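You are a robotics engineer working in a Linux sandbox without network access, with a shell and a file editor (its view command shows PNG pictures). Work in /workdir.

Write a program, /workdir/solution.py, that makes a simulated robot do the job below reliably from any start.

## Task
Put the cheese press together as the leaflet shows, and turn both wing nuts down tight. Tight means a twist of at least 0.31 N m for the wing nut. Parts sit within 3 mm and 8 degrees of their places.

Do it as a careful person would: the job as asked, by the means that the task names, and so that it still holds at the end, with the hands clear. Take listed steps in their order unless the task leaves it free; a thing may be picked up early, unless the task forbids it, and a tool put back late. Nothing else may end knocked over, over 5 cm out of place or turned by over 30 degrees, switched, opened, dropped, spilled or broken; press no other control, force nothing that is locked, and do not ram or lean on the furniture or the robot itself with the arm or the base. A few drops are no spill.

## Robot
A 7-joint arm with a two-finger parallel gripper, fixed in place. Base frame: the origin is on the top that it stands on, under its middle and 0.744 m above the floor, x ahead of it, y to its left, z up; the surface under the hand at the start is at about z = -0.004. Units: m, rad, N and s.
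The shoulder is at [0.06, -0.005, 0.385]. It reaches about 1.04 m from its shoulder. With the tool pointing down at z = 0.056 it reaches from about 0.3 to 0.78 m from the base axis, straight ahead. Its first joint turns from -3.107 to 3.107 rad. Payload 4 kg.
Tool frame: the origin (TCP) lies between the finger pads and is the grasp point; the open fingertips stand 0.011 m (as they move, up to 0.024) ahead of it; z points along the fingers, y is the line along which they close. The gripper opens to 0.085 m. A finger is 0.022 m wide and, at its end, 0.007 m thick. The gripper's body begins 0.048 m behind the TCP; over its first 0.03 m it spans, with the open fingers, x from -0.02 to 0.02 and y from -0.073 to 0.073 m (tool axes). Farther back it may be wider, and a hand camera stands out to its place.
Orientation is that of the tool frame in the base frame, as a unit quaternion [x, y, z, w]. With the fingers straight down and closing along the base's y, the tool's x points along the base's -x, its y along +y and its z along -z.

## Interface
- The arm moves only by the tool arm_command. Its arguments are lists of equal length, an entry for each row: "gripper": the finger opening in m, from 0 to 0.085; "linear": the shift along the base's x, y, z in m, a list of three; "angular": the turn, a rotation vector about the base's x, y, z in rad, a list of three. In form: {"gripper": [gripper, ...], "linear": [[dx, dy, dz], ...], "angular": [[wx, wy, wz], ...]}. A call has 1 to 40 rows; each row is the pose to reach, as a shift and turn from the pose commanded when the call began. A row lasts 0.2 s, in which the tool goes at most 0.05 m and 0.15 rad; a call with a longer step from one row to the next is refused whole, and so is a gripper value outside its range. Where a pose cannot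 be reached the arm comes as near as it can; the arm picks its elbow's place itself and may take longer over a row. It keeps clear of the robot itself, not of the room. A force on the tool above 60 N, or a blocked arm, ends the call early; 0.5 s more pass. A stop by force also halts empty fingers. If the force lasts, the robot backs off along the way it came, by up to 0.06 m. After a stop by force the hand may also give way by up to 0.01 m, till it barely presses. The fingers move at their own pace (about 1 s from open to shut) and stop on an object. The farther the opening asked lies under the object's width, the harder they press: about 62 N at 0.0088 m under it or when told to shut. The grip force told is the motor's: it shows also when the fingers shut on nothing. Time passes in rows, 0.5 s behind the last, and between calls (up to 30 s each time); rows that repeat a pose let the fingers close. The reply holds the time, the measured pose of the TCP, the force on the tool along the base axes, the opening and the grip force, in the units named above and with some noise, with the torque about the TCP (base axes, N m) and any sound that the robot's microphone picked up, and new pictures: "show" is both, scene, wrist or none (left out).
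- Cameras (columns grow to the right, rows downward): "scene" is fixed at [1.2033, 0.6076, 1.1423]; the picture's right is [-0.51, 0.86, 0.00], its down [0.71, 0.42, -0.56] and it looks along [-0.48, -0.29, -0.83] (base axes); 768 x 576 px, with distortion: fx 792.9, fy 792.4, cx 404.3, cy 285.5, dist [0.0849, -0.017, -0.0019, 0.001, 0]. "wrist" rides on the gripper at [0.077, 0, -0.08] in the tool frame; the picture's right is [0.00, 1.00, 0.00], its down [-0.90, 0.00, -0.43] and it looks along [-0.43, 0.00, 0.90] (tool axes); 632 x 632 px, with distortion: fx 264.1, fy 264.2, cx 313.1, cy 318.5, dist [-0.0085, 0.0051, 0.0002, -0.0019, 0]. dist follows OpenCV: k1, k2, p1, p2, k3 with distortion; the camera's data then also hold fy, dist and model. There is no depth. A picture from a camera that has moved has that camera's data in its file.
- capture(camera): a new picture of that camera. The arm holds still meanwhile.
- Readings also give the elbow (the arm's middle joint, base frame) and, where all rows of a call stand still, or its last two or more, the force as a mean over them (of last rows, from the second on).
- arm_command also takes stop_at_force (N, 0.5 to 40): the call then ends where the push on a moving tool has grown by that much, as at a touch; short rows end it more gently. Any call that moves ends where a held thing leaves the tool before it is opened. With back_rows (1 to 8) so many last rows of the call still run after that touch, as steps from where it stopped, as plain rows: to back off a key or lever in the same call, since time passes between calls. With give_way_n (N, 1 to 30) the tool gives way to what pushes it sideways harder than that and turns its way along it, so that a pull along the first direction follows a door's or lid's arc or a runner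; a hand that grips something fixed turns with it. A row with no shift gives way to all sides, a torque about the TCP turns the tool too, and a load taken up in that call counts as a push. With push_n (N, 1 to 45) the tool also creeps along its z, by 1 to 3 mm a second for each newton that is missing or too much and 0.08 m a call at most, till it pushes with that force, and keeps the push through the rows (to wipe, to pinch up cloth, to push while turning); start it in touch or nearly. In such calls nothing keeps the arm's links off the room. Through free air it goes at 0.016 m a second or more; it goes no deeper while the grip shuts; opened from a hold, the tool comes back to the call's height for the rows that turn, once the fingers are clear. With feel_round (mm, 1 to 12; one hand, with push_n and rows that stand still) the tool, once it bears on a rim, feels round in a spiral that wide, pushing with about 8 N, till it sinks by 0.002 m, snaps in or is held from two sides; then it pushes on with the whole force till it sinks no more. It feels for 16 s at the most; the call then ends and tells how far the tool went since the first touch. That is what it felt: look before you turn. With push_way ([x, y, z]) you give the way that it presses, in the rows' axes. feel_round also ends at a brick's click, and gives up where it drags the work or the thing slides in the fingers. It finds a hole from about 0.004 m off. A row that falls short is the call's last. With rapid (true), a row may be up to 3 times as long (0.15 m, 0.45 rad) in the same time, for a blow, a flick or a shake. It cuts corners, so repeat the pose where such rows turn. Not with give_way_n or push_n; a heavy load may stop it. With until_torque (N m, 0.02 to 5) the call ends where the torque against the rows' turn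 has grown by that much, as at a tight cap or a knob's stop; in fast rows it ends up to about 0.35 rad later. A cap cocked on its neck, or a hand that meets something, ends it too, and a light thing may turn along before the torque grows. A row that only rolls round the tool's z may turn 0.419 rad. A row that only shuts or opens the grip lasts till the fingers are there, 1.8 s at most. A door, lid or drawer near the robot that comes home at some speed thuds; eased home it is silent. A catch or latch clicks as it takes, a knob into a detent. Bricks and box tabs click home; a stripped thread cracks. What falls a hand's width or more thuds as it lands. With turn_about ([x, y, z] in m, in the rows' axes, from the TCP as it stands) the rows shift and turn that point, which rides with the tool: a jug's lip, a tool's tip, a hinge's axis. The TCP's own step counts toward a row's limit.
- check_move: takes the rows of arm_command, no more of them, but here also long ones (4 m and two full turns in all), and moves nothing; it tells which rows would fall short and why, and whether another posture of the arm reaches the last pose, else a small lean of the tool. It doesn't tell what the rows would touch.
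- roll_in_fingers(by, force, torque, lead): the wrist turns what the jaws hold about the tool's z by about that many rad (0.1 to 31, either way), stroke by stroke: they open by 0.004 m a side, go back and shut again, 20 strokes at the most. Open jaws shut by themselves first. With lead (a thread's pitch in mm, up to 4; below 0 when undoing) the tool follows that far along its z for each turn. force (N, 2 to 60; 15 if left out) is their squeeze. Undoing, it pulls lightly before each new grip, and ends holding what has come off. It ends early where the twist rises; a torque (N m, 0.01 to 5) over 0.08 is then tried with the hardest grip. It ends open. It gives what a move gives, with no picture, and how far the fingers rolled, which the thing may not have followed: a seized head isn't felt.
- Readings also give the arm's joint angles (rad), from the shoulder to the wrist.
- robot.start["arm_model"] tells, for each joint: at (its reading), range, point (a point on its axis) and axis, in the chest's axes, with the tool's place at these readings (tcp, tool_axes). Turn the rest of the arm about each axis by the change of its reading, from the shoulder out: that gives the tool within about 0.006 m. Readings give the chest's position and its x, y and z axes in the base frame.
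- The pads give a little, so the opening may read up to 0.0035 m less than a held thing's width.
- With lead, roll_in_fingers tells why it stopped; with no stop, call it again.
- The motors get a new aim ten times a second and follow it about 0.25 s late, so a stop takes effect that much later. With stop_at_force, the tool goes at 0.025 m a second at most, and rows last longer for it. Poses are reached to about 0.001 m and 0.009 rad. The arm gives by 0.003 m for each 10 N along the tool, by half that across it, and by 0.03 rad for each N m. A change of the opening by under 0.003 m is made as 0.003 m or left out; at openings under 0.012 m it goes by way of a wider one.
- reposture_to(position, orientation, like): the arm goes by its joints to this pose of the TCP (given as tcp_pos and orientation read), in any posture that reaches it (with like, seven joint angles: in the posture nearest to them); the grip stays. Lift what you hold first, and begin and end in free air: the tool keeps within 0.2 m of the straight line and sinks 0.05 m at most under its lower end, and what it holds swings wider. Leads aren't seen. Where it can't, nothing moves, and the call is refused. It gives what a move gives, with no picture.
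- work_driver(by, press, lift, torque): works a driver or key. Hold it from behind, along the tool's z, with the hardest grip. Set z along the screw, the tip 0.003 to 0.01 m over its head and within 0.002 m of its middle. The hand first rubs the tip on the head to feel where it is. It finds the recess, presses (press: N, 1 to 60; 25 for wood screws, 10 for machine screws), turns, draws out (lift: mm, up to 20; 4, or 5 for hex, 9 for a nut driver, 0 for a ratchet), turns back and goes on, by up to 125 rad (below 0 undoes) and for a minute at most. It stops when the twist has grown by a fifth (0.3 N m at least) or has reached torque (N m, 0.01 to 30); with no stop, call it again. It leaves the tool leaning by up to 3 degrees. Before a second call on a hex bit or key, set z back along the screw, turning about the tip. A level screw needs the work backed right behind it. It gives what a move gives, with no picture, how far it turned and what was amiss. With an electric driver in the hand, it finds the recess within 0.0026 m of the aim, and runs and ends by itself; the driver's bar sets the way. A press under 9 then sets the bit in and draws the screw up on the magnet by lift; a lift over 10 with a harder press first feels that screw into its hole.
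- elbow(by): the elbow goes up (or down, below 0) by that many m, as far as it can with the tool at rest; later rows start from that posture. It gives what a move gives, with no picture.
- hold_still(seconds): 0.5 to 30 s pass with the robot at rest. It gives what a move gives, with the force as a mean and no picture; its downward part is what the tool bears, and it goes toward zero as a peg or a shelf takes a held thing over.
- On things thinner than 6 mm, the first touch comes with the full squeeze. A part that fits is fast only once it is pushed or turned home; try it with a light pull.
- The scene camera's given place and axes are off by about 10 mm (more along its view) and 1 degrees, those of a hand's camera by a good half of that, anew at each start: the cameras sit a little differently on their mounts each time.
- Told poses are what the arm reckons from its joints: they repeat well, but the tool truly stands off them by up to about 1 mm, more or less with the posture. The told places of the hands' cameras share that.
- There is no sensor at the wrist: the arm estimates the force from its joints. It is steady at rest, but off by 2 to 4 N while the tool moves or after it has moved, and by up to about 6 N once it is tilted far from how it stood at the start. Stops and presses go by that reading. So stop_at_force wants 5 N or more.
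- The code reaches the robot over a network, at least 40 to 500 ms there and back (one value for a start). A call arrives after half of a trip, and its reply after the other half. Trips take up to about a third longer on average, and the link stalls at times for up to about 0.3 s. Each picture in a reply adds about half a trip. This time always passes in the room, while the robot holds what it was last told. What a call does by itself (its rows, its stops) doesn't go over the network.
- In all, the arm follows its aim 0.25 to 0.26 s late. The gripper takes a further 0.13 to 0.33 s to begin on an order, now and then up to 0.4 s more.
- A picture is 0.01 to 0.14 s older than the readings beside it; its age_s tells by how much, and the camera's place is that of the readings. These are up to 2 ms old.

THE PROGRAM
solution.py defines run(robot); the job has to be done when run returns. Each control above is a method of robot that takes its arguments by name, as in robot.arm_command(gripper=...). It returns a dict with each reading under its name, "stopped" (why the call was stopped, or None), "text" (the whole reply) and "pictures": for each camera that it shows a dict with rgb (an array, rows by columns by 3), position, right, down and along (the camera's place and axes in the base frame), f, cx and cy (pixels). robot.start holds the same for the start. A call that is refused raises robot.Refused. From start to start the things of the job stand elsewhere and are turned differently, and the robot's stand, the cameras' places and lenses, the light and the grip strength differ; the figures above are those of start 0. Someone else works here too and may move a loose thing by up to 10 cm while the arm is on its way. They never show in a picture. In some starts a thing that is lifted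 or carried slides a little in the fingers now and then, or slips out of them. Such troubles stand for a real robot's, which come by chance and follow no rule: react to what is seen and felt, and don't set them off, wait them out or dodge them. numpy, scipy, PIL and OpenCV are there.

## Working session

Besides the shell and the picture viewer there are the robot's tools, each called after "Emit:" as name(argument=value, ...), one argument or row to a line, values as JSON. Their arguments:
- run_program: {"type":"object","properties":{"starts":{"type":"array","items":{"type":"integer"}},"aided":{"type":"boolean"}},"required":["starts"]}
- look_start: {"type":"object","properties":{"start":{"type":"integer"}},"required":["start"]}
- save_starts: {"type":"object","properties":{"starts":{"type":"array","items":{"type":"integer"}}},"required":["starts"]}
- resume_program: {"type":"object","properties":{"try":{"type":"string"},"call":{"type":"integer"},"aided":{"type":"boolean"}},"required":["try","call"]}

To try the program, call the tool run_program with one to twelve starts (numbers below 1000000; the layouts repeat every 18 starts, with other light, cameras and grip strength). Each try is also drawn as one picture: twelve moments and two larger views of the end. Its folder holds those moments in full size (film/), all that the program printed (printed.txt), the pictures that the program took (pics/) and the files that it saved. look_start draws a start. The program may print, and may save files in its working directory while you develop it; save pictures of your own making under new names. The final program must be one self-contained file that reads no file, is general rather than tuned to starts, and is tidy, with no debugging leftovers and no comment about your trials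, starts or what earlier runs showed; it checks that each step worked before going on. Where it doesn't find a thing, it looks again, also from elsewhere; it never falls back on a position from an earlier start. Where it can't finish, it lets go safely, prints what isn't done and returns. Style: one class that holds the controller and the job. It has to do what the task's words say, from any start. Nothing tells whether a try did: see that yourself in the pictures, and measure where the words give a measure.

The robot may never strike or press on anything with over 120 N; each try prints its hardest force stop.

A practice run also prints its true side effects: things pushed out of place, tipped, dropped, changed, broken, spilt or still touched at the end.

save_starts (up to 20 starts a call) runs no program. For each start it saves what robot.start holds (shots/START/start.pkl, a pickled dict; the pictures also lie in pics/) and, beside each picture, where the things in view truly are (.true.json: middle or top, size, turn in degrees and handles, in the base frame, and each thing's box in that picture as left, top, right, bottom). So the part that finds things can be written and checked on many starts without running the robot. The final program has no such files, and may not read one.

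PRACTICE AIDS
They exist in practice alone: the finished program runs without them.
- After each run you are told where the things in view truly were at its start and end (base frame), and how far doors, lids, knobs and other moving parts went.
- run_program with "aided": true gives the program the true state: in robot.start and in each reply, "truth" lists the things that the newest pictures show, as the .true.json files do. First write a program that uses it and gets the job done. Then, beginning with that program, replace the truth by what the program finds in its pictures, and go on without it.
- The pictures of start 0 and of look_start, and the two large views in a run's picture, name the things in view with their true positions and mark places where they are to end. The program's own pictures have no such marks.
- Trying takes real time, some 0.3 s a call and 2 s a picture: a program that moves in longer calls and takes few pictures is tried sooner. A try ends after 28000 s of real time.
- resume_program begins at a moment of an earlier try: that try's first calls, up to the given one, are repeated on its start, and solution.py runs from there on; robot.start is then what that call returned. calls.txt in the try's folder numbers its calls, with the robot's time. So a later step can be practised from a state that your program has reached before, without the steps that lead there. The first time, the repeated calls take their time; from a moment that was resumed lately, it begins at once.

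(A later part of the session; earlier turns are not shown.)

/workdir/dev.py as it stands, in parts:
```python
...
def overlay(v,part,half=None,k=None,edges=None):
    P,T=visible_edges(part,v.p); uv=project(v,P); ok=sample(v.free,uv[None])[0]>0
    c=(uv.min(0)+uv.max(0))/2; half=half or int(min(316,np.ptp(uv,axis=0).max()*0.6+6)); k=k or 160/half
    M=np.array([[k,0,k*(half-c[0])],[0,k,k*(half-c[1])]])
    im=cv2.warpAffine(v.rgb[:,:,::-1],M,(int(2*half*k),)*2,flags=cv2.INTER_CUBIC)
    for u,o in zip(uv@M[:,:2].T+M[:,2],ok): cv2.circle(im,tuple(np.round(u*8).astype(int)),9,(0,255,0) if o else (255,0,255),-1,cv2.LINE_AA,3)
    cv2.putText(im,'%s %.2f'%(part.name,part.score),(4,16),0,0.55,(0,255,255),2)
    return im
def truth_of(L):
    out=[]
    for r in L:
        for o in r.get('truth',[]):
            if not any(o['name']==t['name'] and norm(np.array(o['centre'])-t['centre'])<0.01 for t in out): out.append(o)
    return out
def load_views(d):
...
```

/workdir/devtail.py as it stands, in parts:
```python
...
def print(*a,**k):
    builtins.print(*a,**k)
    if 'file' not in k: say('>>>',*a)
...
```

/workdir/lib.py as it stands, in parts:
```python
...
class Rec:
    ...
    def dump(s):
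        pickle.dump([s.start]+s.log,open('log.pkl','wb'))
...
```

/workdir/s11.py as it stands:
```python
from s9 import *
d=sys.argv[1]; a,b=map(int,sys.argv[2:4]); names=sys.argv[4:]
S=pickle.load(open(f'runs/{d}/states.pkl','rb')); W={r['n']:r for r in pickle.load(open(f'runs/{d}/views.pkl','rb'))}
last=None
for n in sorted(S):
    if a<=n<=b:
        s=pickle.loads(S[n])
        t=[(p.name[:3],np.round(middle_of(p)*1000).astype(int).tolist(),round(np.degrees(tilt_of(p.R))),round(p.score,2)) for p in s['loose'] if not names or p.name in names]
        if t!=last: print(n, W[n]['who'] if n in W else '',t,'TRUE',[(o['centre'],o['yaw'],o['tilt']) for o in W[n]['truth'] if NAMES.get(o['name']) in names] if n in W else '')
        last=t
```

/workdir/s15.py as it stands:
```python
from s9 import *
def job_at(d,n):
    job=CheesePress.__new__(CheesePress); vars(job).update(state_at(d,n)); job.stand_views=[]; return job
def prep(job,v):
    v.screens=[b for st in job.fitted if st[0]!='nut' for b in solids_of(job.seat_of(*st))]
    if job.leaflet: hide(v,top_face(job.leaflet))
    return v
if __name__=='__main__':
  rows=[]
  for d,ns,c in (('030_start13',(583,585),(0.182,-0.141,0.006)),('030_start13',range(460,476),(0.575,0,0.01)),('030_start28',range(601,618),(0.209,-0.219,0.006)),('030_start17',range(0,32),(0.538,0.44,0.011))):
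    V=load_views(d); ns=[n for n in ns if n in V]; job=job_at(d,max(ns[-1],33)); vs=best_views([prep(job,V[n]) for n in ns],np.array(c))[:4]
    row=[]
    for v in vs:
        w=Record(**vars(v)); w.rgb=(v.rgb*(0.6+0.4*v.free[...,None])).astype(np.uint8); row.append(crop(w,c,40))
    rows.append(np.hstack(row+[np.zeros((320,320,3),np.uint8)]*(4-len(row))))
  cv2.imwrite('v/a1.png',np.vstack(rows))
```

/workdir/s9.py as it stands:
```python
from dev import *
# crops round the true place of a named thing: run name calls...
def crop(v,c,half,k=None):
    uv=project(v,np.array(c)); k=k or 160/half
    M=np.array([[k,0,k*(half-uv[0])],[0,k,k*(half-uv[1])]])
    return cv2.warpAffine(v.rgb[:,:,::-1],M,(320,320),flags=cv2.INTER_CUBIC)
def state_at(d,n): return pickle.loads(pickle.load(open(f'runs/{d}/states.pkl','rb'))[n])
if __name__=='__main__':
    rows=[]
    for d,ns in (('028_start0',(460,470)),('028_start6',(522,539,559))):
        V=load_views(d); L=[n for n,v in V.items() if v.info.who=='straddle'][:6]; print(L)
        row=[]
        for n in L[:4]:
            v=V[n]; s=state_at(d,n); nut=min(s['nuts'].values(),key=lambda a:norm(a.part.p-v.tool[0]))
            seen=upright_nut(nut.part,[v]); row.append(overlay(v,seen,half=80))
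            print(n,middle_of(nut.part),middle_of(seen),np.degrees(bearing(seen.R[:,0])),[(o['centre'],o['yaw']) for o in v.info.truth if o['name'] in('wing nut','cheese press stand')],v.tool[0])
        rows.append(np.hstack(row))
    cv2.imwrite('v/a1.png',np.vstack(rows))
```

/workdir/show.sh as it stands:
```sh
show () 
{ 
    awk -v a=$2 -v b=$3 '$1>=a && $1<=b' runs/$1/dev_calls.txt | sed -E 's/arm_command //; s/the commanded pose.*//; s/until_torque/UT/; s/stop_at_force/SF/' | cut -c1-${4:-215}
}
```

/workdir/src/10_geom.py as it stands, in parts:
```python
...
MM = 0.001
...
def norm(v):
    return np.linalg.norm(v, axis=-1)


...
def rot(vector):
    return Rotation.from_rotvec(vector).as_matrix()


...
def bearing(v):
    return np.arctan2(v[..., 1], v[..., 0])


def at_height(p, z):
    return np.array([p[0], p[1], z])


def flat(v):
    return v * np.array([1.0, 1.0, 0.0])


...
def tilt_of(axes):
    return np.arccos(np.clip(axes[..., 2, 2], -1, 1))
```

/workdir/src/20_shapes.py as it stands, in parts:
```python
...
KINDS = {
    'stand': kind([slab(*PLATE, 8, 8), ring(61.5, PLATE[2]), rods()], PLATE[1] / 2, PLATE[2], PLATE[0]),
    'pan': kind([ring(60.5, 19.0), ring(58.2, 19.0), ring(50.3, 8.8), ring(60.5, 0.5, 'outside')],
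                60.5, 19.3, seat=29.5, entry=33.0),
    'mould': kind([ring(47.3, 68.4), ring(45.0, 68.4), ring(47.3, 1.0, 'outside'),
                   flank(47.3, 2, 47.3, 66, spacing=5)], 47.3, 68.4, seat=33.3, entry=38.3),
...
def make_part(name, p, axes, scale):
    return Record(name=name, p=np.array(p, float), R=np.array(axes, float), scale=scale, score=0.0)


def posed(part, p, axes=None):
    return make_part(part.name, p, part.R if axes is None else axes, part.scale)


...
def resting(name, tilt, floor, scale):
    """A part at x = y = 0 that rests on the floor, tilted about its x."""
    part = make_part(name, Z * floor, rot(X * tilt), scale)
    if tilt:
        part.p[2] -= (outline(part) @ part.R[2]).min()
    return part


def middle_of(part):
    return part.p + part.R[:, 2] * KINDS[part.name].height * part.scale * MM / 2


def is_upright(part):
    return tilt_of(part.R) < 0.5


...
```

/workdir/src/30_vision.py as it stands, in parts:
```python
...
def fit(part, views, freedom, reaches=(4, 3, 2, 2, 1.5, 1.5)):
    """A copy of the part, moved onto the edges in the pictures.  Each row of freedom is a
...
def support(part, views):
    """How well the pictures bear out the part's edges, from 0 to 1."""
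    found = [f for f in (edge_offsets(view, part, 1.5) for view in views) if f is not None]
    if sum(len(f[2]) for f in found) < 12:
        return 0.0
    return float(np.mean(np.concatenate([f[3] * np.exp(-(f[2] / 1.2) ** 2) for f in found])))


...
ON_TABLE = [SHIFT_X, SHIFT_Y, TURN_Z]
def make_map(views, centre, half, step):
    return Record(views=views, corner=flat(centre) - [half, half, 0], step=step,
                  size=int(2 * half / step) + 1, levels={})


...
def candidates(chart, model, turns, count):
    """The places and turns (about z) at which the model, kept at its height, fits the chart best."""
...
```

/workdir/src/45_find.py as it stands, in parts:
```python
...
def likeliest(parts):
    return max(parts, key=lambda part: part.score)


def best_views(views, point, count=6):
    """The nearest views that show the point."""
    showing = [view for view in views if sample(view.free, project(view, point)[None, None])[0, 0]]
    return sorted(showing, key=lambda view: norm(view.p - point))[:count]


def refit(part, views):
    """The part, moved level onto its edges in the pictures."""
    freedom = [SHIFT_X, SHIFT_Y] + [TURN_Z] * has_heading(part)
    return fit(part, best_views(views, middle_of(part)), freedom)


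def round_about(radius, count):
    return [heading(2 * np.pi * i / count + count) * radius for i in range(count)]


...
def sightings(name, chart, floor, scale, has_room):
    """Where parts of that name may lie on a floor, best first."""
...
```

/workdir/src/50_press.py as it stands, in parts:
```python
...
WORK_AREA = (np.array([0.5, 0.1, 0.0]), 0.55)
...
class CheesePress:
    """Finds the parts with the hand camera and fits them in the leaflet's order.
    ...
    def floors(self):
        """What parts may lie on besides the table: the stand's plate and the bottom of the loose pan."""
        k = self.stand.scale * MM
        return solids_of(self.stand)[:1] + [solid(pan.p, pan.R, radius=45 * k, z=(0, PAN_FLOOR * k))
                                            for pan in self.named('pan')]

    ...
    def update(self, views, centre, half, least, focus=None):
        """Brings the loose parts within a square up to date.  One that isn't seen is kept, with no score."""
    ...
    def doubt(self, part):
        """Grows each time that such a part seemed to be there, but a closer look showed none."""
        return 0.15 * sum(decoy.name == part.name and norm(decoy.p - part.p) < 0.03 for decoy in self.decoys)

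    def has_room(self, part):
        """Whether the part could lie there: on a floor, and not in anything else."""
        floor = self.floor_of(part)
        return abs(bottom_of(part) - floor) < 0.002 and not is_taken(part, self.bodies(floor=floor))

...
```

View /workdir/start0/pics/000_scene.png

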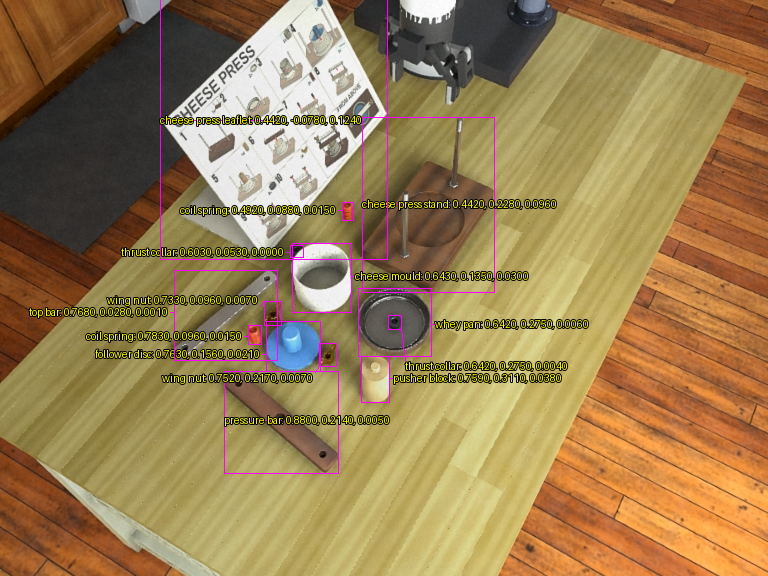

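```bash
cd /workdir && cat > s16.py <<'E'
from s15 import *
rows=[]
for d,ns,c,yaw in (('030_start13',range(460,476),(0.575,0,0.01),-135),('030_start17',range(0,32),(0.538,0.44,0.011),-129)):
    V=load_views(d); ns=[n for n in ns if n in V]; job=job_at(d,max(ns[-1],33)); vs=[prep(job,V[n]) for n in ns]
    t=time.time()
    chart=make_map(vs,*WORK_AREA,0.002)
    model=resting('nut',0,job.table,job.stand.scale); step=chart.step/(0.5*44*MM)
    C=candidates(chart,model,np.arange(0,np.pi,step),400)
    print(d,time.time()-t,'table',job.table,'scale',job.stand.scale,[ (o['centre'],o['yaw'],o['tilt']) for o in vs[-1].info.truth if o['name']=='wing nut'])
    k=0
    for i,g in enumerate(C):
        ok=job.has_room(g); k+=ok
        if norm(flat(g.p-c))<0.02: 
            r=refit(g,vs); print(' rank',i,k,ok,g.p,np.degrees(bearing(g.R[:,0])),'->',r.p,np.degrees(bearing(r.R[:,0])),r.score)
    tr=make_part('nut',at_height(c,job.table),rot(Z*np.radians(yaw)),job.stand.scale); r=refit(tr,vs); print(' truth',r.p,np.degrees(bearing(r.R[:,0])),r.score)
    rows.append(np.hstack([overlay(v,r,half=30) for v in best_views(vs,r.p)[:4]]))
cv2.imwrite('v/a1.png',np.vstack(rows))
E
python3 s16.py
```

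```text
030_start13 0.48286938667297363 table -0.0014726451213927497 scale 1.0404680234880144 [([0.575, 0.0, 0.01], -135.0, 0), ([0.467, 0.087, 0.217], 12.0, 0)]
 rank 0 1 True [ 0.576  -0.     -0.0015] 36.460950599234195 -> [ 0.5747 -0.0001 -0.0015] 43.91480444883254 0.3918808316004647
 rank 303 233 True [ 0.572  -0.014  -0.0015] 57.29577951308232 -> [ 0.5721 -0.0137 -0.0015] 55.31746740787126 0.20994182301032718
 truth [ 0.5748 -0.0002 -0.0015] -135.34650060024094 0.39306858892425073
030_start17 0.8307561874389648 table -0.00013229681584261998 scale 1.0010589066734041 [([0.619, 0.349, 0.011], 51.0, 0), ([0.538, 0.44, 0.011], -129.0, 0)]
 rank 8 1 True [ 0.538   0.44   -0.0001] 125.0089734830887 -> [ 0.5369  0.4405 -0.0001] 127.33456042505692 0.28617637355793474
 rank 240 134 True [ 0.534   0.424  -0.0001] 114.59155902616463 -> [ 0.5348  0.4251 -0.0001] 122.21069298328865 0.19429024787145172
 rank 318 198 True [ 0.548   0.454  -0.0001] 88.5480228838545 -> [ 0.548   0.4535 -0.0001] 88.52047316301538 0.2039836581864997
 truth [ 0.5375  0.4407 -0.0001] -129.231540956521 0.40672548006879977
```

View /workdir/v/a1.png

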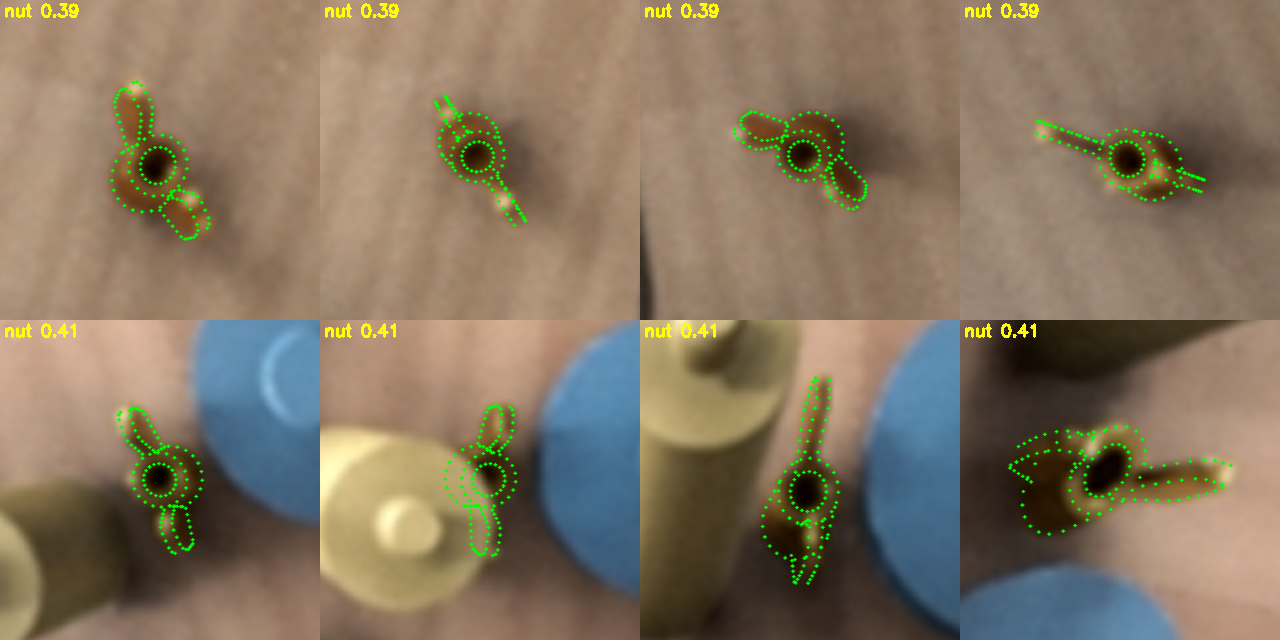

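```bash
cd /workdir && python3 s11.py 030_start13 420 640 nut | cut -c1-330; grep -n -i "survey\|setback" runs/030_start13/log.txt
```

```text
426 inspect [('nut', [699, 83, 10], 0, 0.52), ('nut', [573, 2, 12], 14, 0.42)] TRUE [([0.575, 0.0, 0.01], -135.0, 0), ([0.7, 0.083, 0.01], 177.0, 0)]
430 inspect [('nut', [699, 83, 10], 0, 0.53), ('nut', [573, 2, 12], 14, 0.0)] TRUE [([0.575, 0.0, 0.01], -135.0, 0), ([0.7, 0.083, 0.01], 177.0, 0)]
434 pick_up [('nut', [699, 83, 10], 0, 0.52), ('nut', [573, 2, 12], 14, 0.0)] TRUE [([0.575, 0.0, 0.01], -135.0, 0), ([0.7, 0.083, 0.01], 177.0, 0)]
445 aim [('nut', [573, 2, 12], 14, 0.0)] TRUE [([0.575, 0.0, 0.01], -135.0, 0), ([0.467, 0.086, 0.248], -104.0, 0)]
475 inspect [('nut', [173, -150, 6], 119, 0.39)] TRUE [([0.575, 0.0, 0.01], -135.0, 0), ([0.467, 0.087, 0.217], 12.0, 0)]
481 look_round [('nut', [173, -150, 6], 119, 0.0)] TRUE [([0.575, 0.0, 0.01], -135.0, 0), ([0.467, 0.087, 0.217], 12.0, 0)]
497 inspect [('nut', [798, -386, 7], 97, 0.33)] TRUE [([0.575, 0.0, 0.01], -135.0, 0), ([0.467, 0.087, 0.217], 12.0, 0)]
504 look_round [('nut', [798, -386, 7], 97, 0.0)] TRUE [([0.575, 0.0, 0.01], -135.0, 0), ([0.467, 0.087, 0.217], 12.0, 0)]
516 look_round [('nut', [279, 22, 41], 97, 0.31)] TRUE [([0.575, 0.0, 0.01], -135.0, 0), ([0.467, 0.087, 0.217], 12.0, 0)]
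535 inspect [('nut', [935, -354, 6], 119, 0.4)] TRUE [([0.575, 0.0, 0.01], -135.0, 0), ([0.467, 0.087, 0.217], 12.0, 0)]
548 look_round [('nut', [935, -354, 6], 119, 0.0)] TRUE [([0.575, 0.0, 0.01], -135.0, 0), ([0.467, 0.087, 0.217], 12.0, 0)]
563 inspect [('nut', [773, -356, 7], 97, 0.41)] TRUE [([0.575, 0.0, 0.01], -135.0, 0), ([0.467, 0.087, 0.217], 12.0, 0)]
569 look_round [('nut', [773, -356, 7], 97, 0.0)] TRUE [([0.575, 0.0, 0.01], -135.0, 0), ([0.467, 0.087, 0.217], 12.0, 0)]
583 inspect [('nut', [183, -146, 7], 97, 0.54)] TRUE [([0.575, 0.0, 0.01], -135.0, 0), ([0.467, 0.087, 0.217], 12.0, 0)]
585 inspect [('nut', [182, -141, 6], 119, 0.53)] TRUE [([0.575, 0.0, 0.01], -135.0, 0), ([0.467, 0.087, 0.217], 12.0, 0)]
604 inspect [('nut', [175, -148, 6], 119, 0.39)] TRUE [([0.575, 0.0, 0.01], -135.0, 0), ([0.467, 0.087, 0.217], 12.0, 0)]
610 inspect [('nut', [183, -141, 6], 119, 0.46)] TRUE [([0.575, 0.0, 0.01], -135.0, 0), ([0.467, 0.087, 0.217], 12.0, 0)]
627 look_round [('nut', [174, -149, 6], 119, 0.43)] TRUE [([0.575, 0.0, 0.01], -135.0, 0), ([0.467, 0.087, 0.217], 12.0, 0)]
631 inspect [('nut', [182, -141, 6], 119, 0.49)] TRUE [([0.575, 0.0, 0.01], -135.0, 0), ([0.467, 0.087, 0.217], 12.0, 0)]
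13:[72] >>> Setback: the pan has slid in the fingers.
16:[95] SURVEY [('pan', 0.5), ('mou', 0.55), ('fol', 0.6), ('pus', 0.49), ('pre', 0.55), ('top', 0.6), ('spr', 0.56), ('spr', 0.55), ('nut', 0.53), ('nut', 0.45), ('col', 0.57), ('col', 0.55)]
37:[158] >>> Setback: the follower is no longer where it was.
39:[178] SURVEY [('fol', 0.57), ('pus', 0.48), ('pre', 0.54), ('top', 0.61), ('spr', 0.59), ('spr', 0.56), ('nut', 0.53), ('nut', 0.44), ('col', 0.57), ('col', 0.56)]
124:[473] SURVEY [('nut', 0.39)]
125:[494] SURVEY [('nut', 0.33)]
126:[516] SURVEY [('nut', 0.31)]
127:[516] >>> Setback: the nut is not in sight.
129:[533] SURVEY [('nut', 0.4)]
132:[561] SURVEY [('nut', 0.41)]
133:[581] SURVEY [('nut', 0.54)]
135:[585] >>> Setback: there is no way to take the nut.
137:[602] SURVEY [('nut', 0.39)]
141:[610] >>> Setback: there is no way to take the nut.
143:[627] SURVEY [('nut', 0.43)]
146:[631] >>> Setback: there is no way to take the nut.
148:[649] SURVEY [('nut', 0.41)]
152:[657] >>> Setback: there is no way to take the nut.
154:[674] SURVEY [('nut', 0.41)]
157:[699] SURVEY [('nut', 0.39)]
```

```bash
cd /workdir && cat > s17.py <<'E'
from s15 import *
# all view sets of a run: (kind, first, last)
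def sets(V):
    out=[]; ns=sorted(V); i=0
    while i<len(ns):
        w=V[ns[i]].info.who
        if w=='get_bearings': out.append(('first',ns[i:i+14])); i+=14
        elif w=='look_round': out.append(('survey',ns[i:i+7])); i+=7
        elif w=='inspect': out.append(('inspect',ns[i:i+2])); i+=2
        else: i+=1
    return out
def job_for(d,V,kind,ns,S={}):
    if d not in S: S.clear(); S[d]=pickle.load(open(f'runs/{d}/states.pkl','rb'))
    n=ns[-1] if kind!='first' else min(k for k in S[d] if k>ns[-1])
    job=CheesePress.__new__(CheesePress); job.leaflet=None; job.decoys=[]; vars(job).update(pickle.loads(S[d][n])); job.stand_views=[]
    if job.leaflet is None and len(job.scenery)>2: job.leaflet=job.scenery[2]
    return job
if __name__=='__main__':
    d='030_start13'; V=load_views(d)
    for kind,ns in sets(V):
        if ns[0]>400 and ns[0]<540:
            job=job_for(d,V,kind,ns); vs=[prep(job,V[n]) for n in ns]; job.loose=[p for p in job.loose if p.name!='nut']
            c=(WORK_AREA if kind!='inspect' else (np.array([0.575,0,0]),0.13))
            F=sightings('nut',make_map(vs,*c,0.002),job.table,job.stand.scale,job.has_room)
            print(kind,ns[-1],[(np.round(f.p[:2]*1000).astype(int).tolist(),round(np.degrees(tilt_of(f.R))),round(f.score,2),round(job.doubt(f),2),len(best_views(vs,middle_of(f)))) for f in F[:5]])
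E
python3 s17.py
```

```text
inspect 406 [([699, 83], 0, 0.53, 0.0, 2), ([626, -26], 119, 0.44, 0.0, 2), ([628, -35], 97, 0.23, 0.0, 2), ([604, -37], 119, 0.22, 0.0, 2), ([641, -6], 97, 0.21, 0.0, 2)]
inspect 428 [([699, 83], 0, 0.53, 0.0, 2), ([575, 0], 0, 0.31, 0.0, 2), ([570, 9], 97, 0.25, 0.0, 2), ([572, 9], 119, 0.23, 0.0, 2), ([581, -20], 97, 0.22, 0.0, 2)]
inspect 432 [([576, 1], 0, 0.31, np.float64(0.15), 2), ([699, 83], 0, 0.26, np.float64(0.0), 2), ([567, 4], 119, 0.24, np.float64(0.15), 2), ([690, 87], 119, 0.23, np.float64(0.0), 2), ([563, -2], 97, 0.23, np.float64(0.15), 2)]
survey 473 [([575, 0], 0, 0.41, np.float64(0.15), 6), ([165, -143], 119, 0.39, np.float64(0.0), 2), ([780, -425], 97, 0.32, np.float64(0.0), 1), ([165, -146], 97, 0.31, np.float64(0.0), 2), ([181, -135], 97, 0.29, np.float64(0.0), 2)]
inspect 477 [([563, 0], 97, 0.32, np.float64(0.15), 1), ([574, 11], 97, 0.3, np.float64(0.15), 1), ([581, 2], 119, 0.3, np.float64(0.15), 1), ([563, -15], 0, 0.27, np.float64(0.15), 1), ([481, -1], 0, 0.25, np.float64(0.0), 1)]
survey 494 [([574, 0], 0, 0.41, np.float64(0.15), 5), ([160, -149], 119, 0.38, np.float64(0.15), 2), ([166, -143], 97, 0.34, np.float64(0.15), 2), ([786, -386], 97, 0.33, np.float64(0.0), 1), ([788, -349], 97, 0.31, np.float64(0.0), 1)]
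inspect 500 [([537, -82], 119, 0.22, np.float64(0.0), 1), ([551, -57], 119, 0.2, np.float64(0.0), 1), ([584, -33], 119, 0.18, np.float64(0.0), 1), ([566, -36], 0, 0.15, np.float64(0.0), 1), ([551, -47], 119, 0.15, np.float64(0.0), 1)]
survey 516 [([168, -141], 119, 0.41, np.float64(0.15), 2), ([575, 0], 0, 0.38, np.float64(0.15), 4), ([170, -139], 97, 0.35, np.float64(0.15), 2), ([528, -340], 97, 0.28, np.float64(0.0), 1), ([582, -339], 97, 0.27, np.float64(0.0), 1)]
survey 533 [([574, 0], 0, 0.41, np.float64(0.15), 5), ([945, -354], 119, 0.4, np.float64(0.0), 1), ([181, -135], 97, 0.38, np.float64(0.15), 2), ([165, -144], 119, 0.38, np.float64(0.15), 2), ([165, -146], 97, 0.34, np.float64(0.15), 2)]
inspect 537 [([561, -48], 119, 0.32, np.float64(0.0), 1), ([572, -38], 0, 0.29, np.float64(0.0), 1), ([555, -47], 97, 0.28, np.float64(0.0), 1), ([535, -23], 0, 0.26, np.float64(0.0), 1), ([542, 46], 0, 0.21, np.float64(0.0), 1)]
```

```bash
cd /workdir && cat > s18.py <<'E'
from s17 import *
d='030_start13'; V=load_views(d); rows=[]
for ns in ((426,428),(430,432)):
    job=job_for(d,V,'inspect',ns); vs=[prep(job,V[n]) for n in ns]; row=[]
    for c,yaw in (((0.575,0,0),-135),((0.7,0.083,0),177)):
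        r=refit(make_part('nut',at_height(c,job.table),rot(Z*np.radians(yaw)),job.stand.scale),vs); print(r.p,r.score,[support(r,[v]) for v in vs])
        row+=[overlay(v,r,half=45) for v in vs]
    rows.append(np.hstack(row))
cv2.imwrite('v/a1.png',np.vstack(rows))
E
python3 s18.py
```

```text
[ 0.5745 -0.0002 -0.0015] 0.5068378059268275 [0.5283971755452017, 0.4856377591354261]
[ 0.6995  0.0829 -0.0015] 0.5260353080371015 [0.5756290492555525, 0.47602828564183014]
[ 0.5751  0.0003 -0.0015] 0.4791313541919528 [0.4657282893738882, 0.49241986290046114]
[ 0.6994  0.0831 -0.0015] 0.514279158500342 [0.5271780694997239, 0.5018102112009395]
```

View /workdir/v/a1.png

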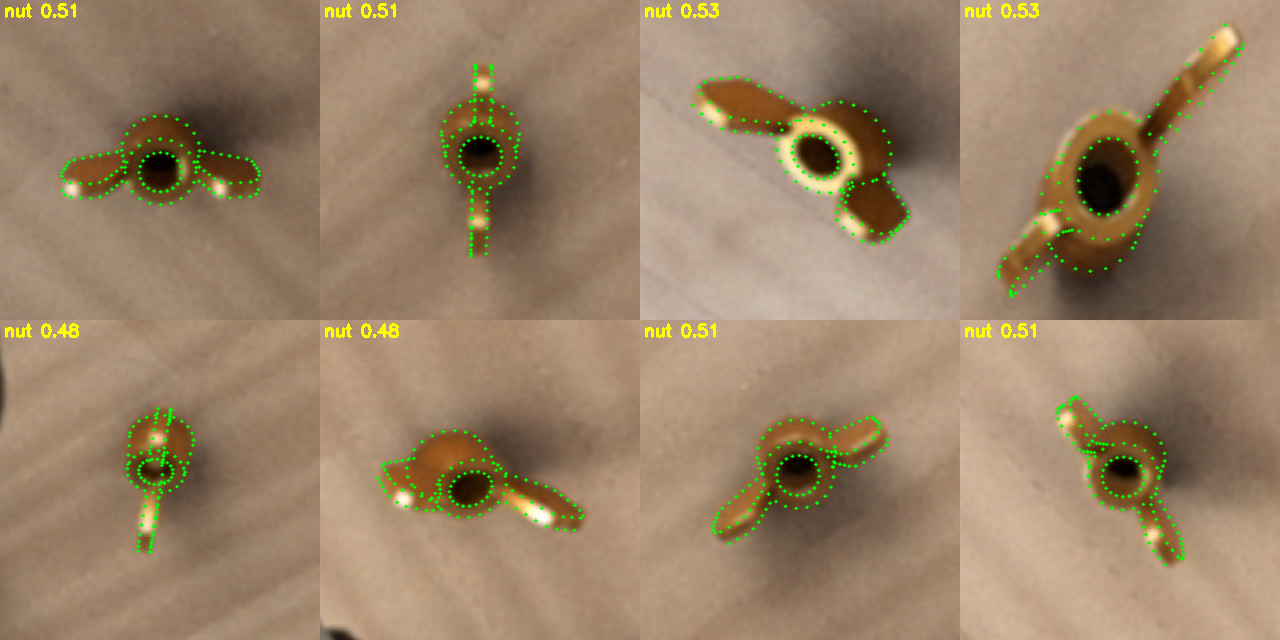

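```bash
cd /workdir && cat > s19.py <<'E'
from s17 import *
def turned_best(g,vs):
    vs=best_views(vs,middle_of(g))
    if not is_upright(g): return refit(g,vs)
    return refit(likeliest(fit(posed(g,g.p,rot(Z*t)@g.R),vs[:3],ON_TABLE,(4,3)) for t in np.arange(0,np.pi,0.26)),vs)
def clutter(p,vs):
    vs=best_views(vs,middle_of(p))
    return np.mean([support(posed(p,p.p+s),vs) for s in round_about(0.012,5)])
out=[]
for d in sys.argv[2:]:
    V=load_views(d); t0=time.time()
    for kind,ns in sets(V):
        try: job=job_for(d,V,kind,ns)
        except Exception as e: print(d,e); continue
        vs=[prep(job,V[n]) for n in ns]; job.loose=[p for p in job.loose if p.name not in('nut','collar')]
        T=[o for o in truth_of([vars(v.info) for v in vs]) if o['name']=='wing nut' and o['centre'][2]<0.06]
        C=[o for o in truth_of([vars(v.info) for v in vs]) if o['name']=='thrust collar' and o['centre'][2]<0.06]
        if kind=='inspect':
            v=vs[0]; c=v.tool[0]+v.tool[1][:,2]*(v.tool[0][2]/-v.tool[1][2,2]); area=(c,0.13)
            T=[o for o in T if np.abs(flat(o['centre']-c)).max()<0.11]
            if not any(norm(flat(o['centre']-c))<0.05 for o in T) and len(job.fitted)<10: continue
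        else: area=WORK_AREA
        chart=make_map(vs,*area,0.002); F=[]
        for floor in {job.table,*map(top_of,job.floors())}:
          for tilt in KINDS['nut'].rests:
            model=resting('nut',tilt,floor,job.stand.scale)
            G=[g for g in candidates(chart,model,np.arange(0,2*np.pi if tilt else np.pi,0.09),40) if job.has_room(g)][:6]
            F+=[turned_best(g,vs) for g in G]
        R=[]
        for f in F:
            if f.score<0.27: continue
            bv=best_views(vs,middle_of(f))
            R.append(dict(p=middle_of(f),tilt=np.degrees(tilt_of(f.R)),yaw=np.degrees(bearing(f.R[:,0])),score=f.score,per=[support(f,[v]) for v in bv],cl=clutter(f,vs),out=-cv2.pointPolygonTest(job.free_area,tuple(f.p[:2]),True)))
        out.append(dict(d=d,kind=kind,n=ns[-1],T=T,C=C,R=R))
    print(d,time.time()-t0,flush=True)
pickle.dump(out,open(sys.argv[1],'wb'))
E
(OMP_NUM_THREADS=1 python3 s19.py v/n1.pkl 030_start{5,6,8,9,11,13,14,15,17} & OMP_NUM_THREADS=1 python3 s19.py v/n2.pkl 030_start28 028_start{0,2,6,7,8,9,11,12}; wait)
```

```text
030_start5 89.14678859710693
030_start6 57.01648545265198
030_start8 53.54593753814697
030_start28 209.31522059440613
028_start0 44.4830961227417
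030_start9 66.52550983428955
028_start2 36.703879594802856
030_start11 89.64595532417297
028_start6 131.57417941093445
028_start7 80.22370100021362
028_start8 19.121034145355225
028_start9 38.90818381309509
Still running in the background as job /tmp/bash_jobs.1000/2a2a53a56a8d (pid 4323).
```

```bash
cd /workdir && sleep 200; cat /tmp/bash_jobs.1000/2a2a53a56a8d/stdout | tail -7; ls v/n?.pkl; cat > s20.py <<'E'
import pickle,numpy as np
from numpy.linalg import norm
A=pickle.load(open('v/n1.pkl','rb'))+pickle.load(open('v/n2.pkl','rb'))
for kind in ('first','survey','inspect'):
    P=[];N=[];miss=0
    for a in A:
        if a['kind']!=kind: continue
        used=[]
        for o in a['T']:
            near=[r for r in a['R'] if norm((r['p']-o['centre'])[:2])<0.03]; used+=[id(r) for r in near]
            b=max(near,key=lambda r:r['score']) if near else None
            if b is None or norm((b['p']-o['centre'])[:2])>0.004 or abs(b['tilt']-o['tilt'])>12: print('  MISS',a['d'],kind,a['n'],o['centre'],o['yaw'],o['tilt'],b and (b['p'].round(3),round(b['tilt']),round(b['score'],2)))
            else: P.append((b,a))
        N+=[(r,a) for r in a['R'] if id(r) not in used and not any(norm((r['p']-o['centre'])[:2])<0.025 for o in a['C'])]
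    def show(name,f):
        p=np.sort([f(r) for r,a in P]); n=np.sort([f(r) for r,a in N])[::-1]
        print(kind,name,len(p),'true low',p[:8].round(2),'med %.2f'%np.median(p),'| false high',n[:8].round(2),n[[20,50]].round(2) if len(n)>50 else '')
    show('score',lambda r:r['score'])
    show('2nd  ',lambda r:sorted(r['per']+[0,0])[-2])
    show('-cl  ',lambda r:r['score']-r['cl'])
    show('-.5cl',lambda r:r['score']-0.5*r['cl'])
    show('-out ',lambda r:r['score']-max(0,r['out']))
    show('nview',lambda r:r['score']*min(1,len(r['per'])/2)**0.5)
    print('out of true',np.sort([r['out'] for r,a in P])[-5:])
    for r,a in sorted(N,key=lambda x:-x[0]['score'])[:14]: print('   F',a['d'],a['n'],r['p'].round(3),round(r['tilt']),round(r['score'],2),np.round(r['per'],2),'cl %.2f out %.2f'%(r['cl'],r['out']))
E
python3 s20.py
```

```text
028_start6 131.57417941093445
028_start7 80.22370100021362
028_start8 19.121034145355225
028_start9 38.90818381309509
030_start13 253.2700424194336
030_start14 36.57449221611023
030_start15 52.21133089065552ls: cannot access 'v/n?.pkl': No such file or directory
Traceback (most recent call last):
  File "/workdir/s20.py", line 3, in <module>
    A=pickle.load(open('v/n1.pkl','rb'))+pickle.load(open('v/n2.pkl','rb'))
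                  ~~~~^^^^^^^^^^^^^^^^^
FileNotFoundError: [Errno 2] No such file or directory: 'v/n1.pkl'
```

```bash
cd /workdir && cp -r src /tmp/src_bak1 && cat t5.py && . ./show.sh && grep -n "stroke\|twist" runs/030_start9/log.txt | head -20 && show 030_start9 395 420 190
```

```text
# offline planning check from the true layouts
from dev import *
class Fake:
    def __init__(s,S): s.start=S
def world(n):
    S=pickle.load(open(f'shots/{n}/start.pkl','rb')); job=CheesePress(Fake(S))
    T=json.load(open(f'shots/{n}/pics/000_scene.true.json'))['things']
    st=[o for o in T if 'stand' in o['name']][0]; sc=st['size'][0]/0.237; tz=st['foot_top_z'][0]; job.table=tz
    for o in T:
        nm=NAMES[o['name']]; R=rot(Z*np.radians(o['yaw']))
        if nm=='leaflet':
            u=R[:,0]; n_=R[:,1]*np.sign(R[:,1]@(np.array(st['centre'])-o['centre'])); nn=n_*np.sin(np.pi/3)+Z*0.5; al=unit(np.cross(Z,nn))
            job.scenery.append(solid(np.array(o['centre'])+n_*0.02,np.column_stack([al,np.cross(nn,al),nn]),(0.22,0.17),z=(-0.15,0.002))); continue
        p=resting(nm,np.radians(o['tilt']),tz if nm!='collar' or o['foot_top_z'][0]<tz+0.002 else tz+PAN_FLOOR*sc*MM,sc); p.R=R@p.R; p.p+=flat(np.array(o['centre'])-middle_of(p)); p.score=0.6
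        if nm=='stand': job.stand=p
        else: job.loose.append(p)
    job.free_area=cv2.convexHull(np.vstack([q.p+outline(q)@q.R.T for q in job.loose+[job.stand]]+[SHOULDER])[:,:2].astype(np.float32))
    return job
def hd(h,part):
    a=part.R@h.R; p=part.p+part.R@h.p; return 'L%.0f S%.0f r%.1f'%(np.degrees(np.arcsin(a[2,0])),np.degrees(np.arcsin(a[2,1])),roll_of(p,a))
def shift(job,part,hold):
    tilt=0 if is_upright(part) else righting_tilt(hold) if hold.direct else tilt_of(part.R)
    spot=job.best_spot(part,hold,tilt); job.loose=[o for o in job.loose if o is not part]
    if abs(tilt)<1: spot=posed(spot,at_height(spot.p,job.table),rot(Z*bearing(spot.R[:,0])))
    job.loose.append(spot); return spot,'%s->%s t%.0f; '%(hd(hold,part),np.round(spot.p[:2],2),np.degrees(tilt))
if __name__=='__main__':
  for n in map(int,sys.argv[1:]):
    job=world(n); t=time.time(); c=[p for p in job.loose if p.name=='collar' and p.p[2]>job.table+0.002][0]
    out=['collar '+shift(job,c,job.ranked_holds(c)[0][1])[1]]
    for name,side in STEPS:
        part=min(job.named(name),key=lambda p:norm(p.p-job.seat_of(name,side).p)); s=name[:5]+' '
        try:
            for i in range(5):
                hold,turn=job.choose(part,job.seat_of(name,side),i)
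                if turn is not None: break
                part,x=shift(job,part,hold); s+=x
            s+=hd(hold,part)+' c%.1f/%.1f'%([c for c,h in job.ranked_holds(part) if np.allclose(h.p,hold.p) and np.allclose(h.R,hold.R)][0],job.best_turn(job.seat_of(name,side),hold)[1])
        except RuntimeError as e: s+='FAIL '+str(e)
        job.loose=[o for o in job.loose if o is not part]; job.fitted.append((name,side)); out.append(s)
    print(n,'%.0fs'%(time.time()-t),' | '.join(out))
122:[605]   stroke True depth 10.59 w 0.0465 q [ 0.14  0.46 -0.3   1.96  0.2   0.74  0.12]
124:[611]   stroke True depth 10.64 w 0.0188 q [-0.05  0.51 -0.56  1.96  0.38  0.78  0.91]
125:[618]   twist 0.81
127:[634]   stroke True depth 9.82 w 0.0459 q [-0.62  0.22 -0.81  2.45  0.32  0.56 -0.28]
129:[640]   stroke True depth 9.86 w 0.0185 q [-0.89  0.31 -1.15  2.44  0.48  0.63  0.61]
130:[648]   twist 0.66
132:[655]   stroke True depth 10.66 w 0.0191 q [-0.3   0.67 -0.99  1.94  0.71  0.93  0.62]
133:[662]   twist 0.58
396 1 {} t 894.5 [0.4231, 0.1435, 0.2621] F [2.7, 1.8, -0.6] T [-0.27, 0.28, 0.05] w 0.0459 63.7 q [-0.45  0.94 -1.51  1.88  0.97  1.34  1.73]  
397 5 {'SF': 10} t 896.3 [0.4225, 0.1437, 0.2402] F [1.5, 0.8, 2.3] T [-0.16, 0.09, 0.16] w 0.0459 64.3 q [-0.44  0.97 -1.47  1.91  1.01  1.3   1.71]  
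399 1 {} t 898.2 [0.4226, 0.1436, 0.2405] F [1.2, 1.0, 2.3] T [-0.18, 0.05, 0.15] w 0.0459 64.5 q [-0.44  0.97 -1.47  1.91  1.01  1.3   1.71]  
400 18 {'SF': 7} t 901.6 [0.423, 0.1444, 0.2322] F [2.2, 0.0, 1.7] T [-0.15, 0.02, 0.04] w 0.0459 64.2 q [-0.43  0.97 -1.45  1.93  1.03  1.28  1.69] stopped in row 13: the force on the tool 
401 19 {} t 906.2 [0.4228, 0.1443, 0.2312] F [-0.4, -0.1, 4.0] T [0.08, -0.04, 0.16] w 0.0459 63.9 q [ 0.2   0.44 -0.23  1.95  0.14  0.77 -1.71]  
402 1 {} t 907.2 [0.4228, 0.1443, 0.2312] F [1.6, 0.4, -3.9] T [0.12, -0.08, 0.1] w 0.0459 64.6 q [ 0.2   0.44 -0.23  1.95  0.14  0.77 -1.7 ]  
403 1 {} t 908.2 [0.4228, 0.1443, 0.2312] F [0.8, -0.1, -2.2] T [0.08, -0.07, 0.12] w 0.0459 64.8 q [ 0.2   0.44 -0.23  1.95  0.14  0.77 -1.7 ]  
404 2 {} t 909.8 [0.4228, 0.1443, 0.2312] F [0.64, -0.19, 0.66] T [0.01, -0.01, 0.12] w 0.0564 0.1 q [ 0.2   0.44 -0.23  1.95  0.14  0.77 -1.7 ]  
405 2 {} t 910.9 [0.4229, 0.1443, 0.2659] F [3.0, 0.2, -1.0] T [-0.14, 0.2, 0.01] w 0.0564 0.1 q [ 0.19  0.38 -0.24  1.9   0.11  0.87 -1.68]  
407 15 {} t 918.2 [0.5949, 0.2732, 0.1263] F [2.0, 0.6, 1.2] T [-0.06, 0.11, 0.02] w 0.0851 0.1 q [ 0.29  1.01 -0.38  1.22  0.39  0.98 -1.05]  
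409 19 {} t 923.2 [0.595, 0.2719, 0.1257] F [1.94, -0.22, 0.09] T [-0.05, 0.17, 0.12] w 0.0851 0.1 q [ 0.14  1.1  -0.73  1.22  0.75  1.08  0.34]  
410 2 {} t 924.3 [0.5951, 0.272, 0.1259] F [2.02, -0.16, 0.08] T [-0.07, 0.19, 0.12] w 0.0851 0.1 q [ 0.14  1.1  -0.73  1.22  0.75  1.08  0.34]  
412 23 {} t 933.1 [0.5944, 0.2726, 0.0708] F [2.58, 1.54, 1.4] T [-0.08, 0.21, 0.11] w 0.0564 0.1 q [ 0.35  1.08 -0.25  1.24  0.29  0.86 -1.46]  
414 1 {} t 934.7 [0.5959, 0.2733, 0.051] F [1.5, 0.8, 1.2] T [-0.19, -0.02, 0.04] w 0.0564 0.0 q [ 0.35  1.12 -0.24  1.23  0.29  0.83 -1.46]  
415 2 {} t 935.9 [0.595, 0.2728, 0.0508] F [2.11, 0.91, 0.39] T [-0.33, 0.16, 0.03] w 0.0564 0.1 q [ 0.35  1.11 -0.24  1.24  0.29  0.83 -1.46]  
416 10 {'SF': 7} t 938.6 [0.5948, 0.2727, 0.021] F [1.5, 0.7, 1.8] T [-0.13, -0.13, 0.09] w 0.0564 0.1 q [ 0.36  1.16 -0.22  1.23  0.29  0.78 -1.46]  
417 1 {} t 939.6 [0.5949, 0.2727, 0.0209] F [1.39, 0.44, 1.75] T [-0.09, -0.17, 0.09] w 0.0564 0.0 q [ 0.36  1.16 -0.22  1.23  0.29  0.78 -1.46]  
418 2 {} t 941.6 [0.5949, 0.2727, 0.0211] F [1.35, 0.42, 2.05] T [-0.11, -0.12, 0.09] w 0.0459 63.5 q [ 0.36  1.16 -0.22  1.23  0.29  0.78 -1.46]  
419 3 {} t 943.0 [0.5947, 0.2728, 0.0411] F [2.0, -0.5, -0.9] T [0.13, 0.07, 0.03] w 0.0459 63.9 q [ 0.36  1.13 -0.22  1.23  0.28  0.81 -1.46]  
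420 30 {} t 949.9 [0.3727, 0.0596, 0.2655] F [1.3, 1.3, 1.5] T [-0.33, -0.1, -0.05] w 0.0459 64.4 q [-0.68  0.47 -1.15  2.09  0.54  0.92  0.9 ]  
```

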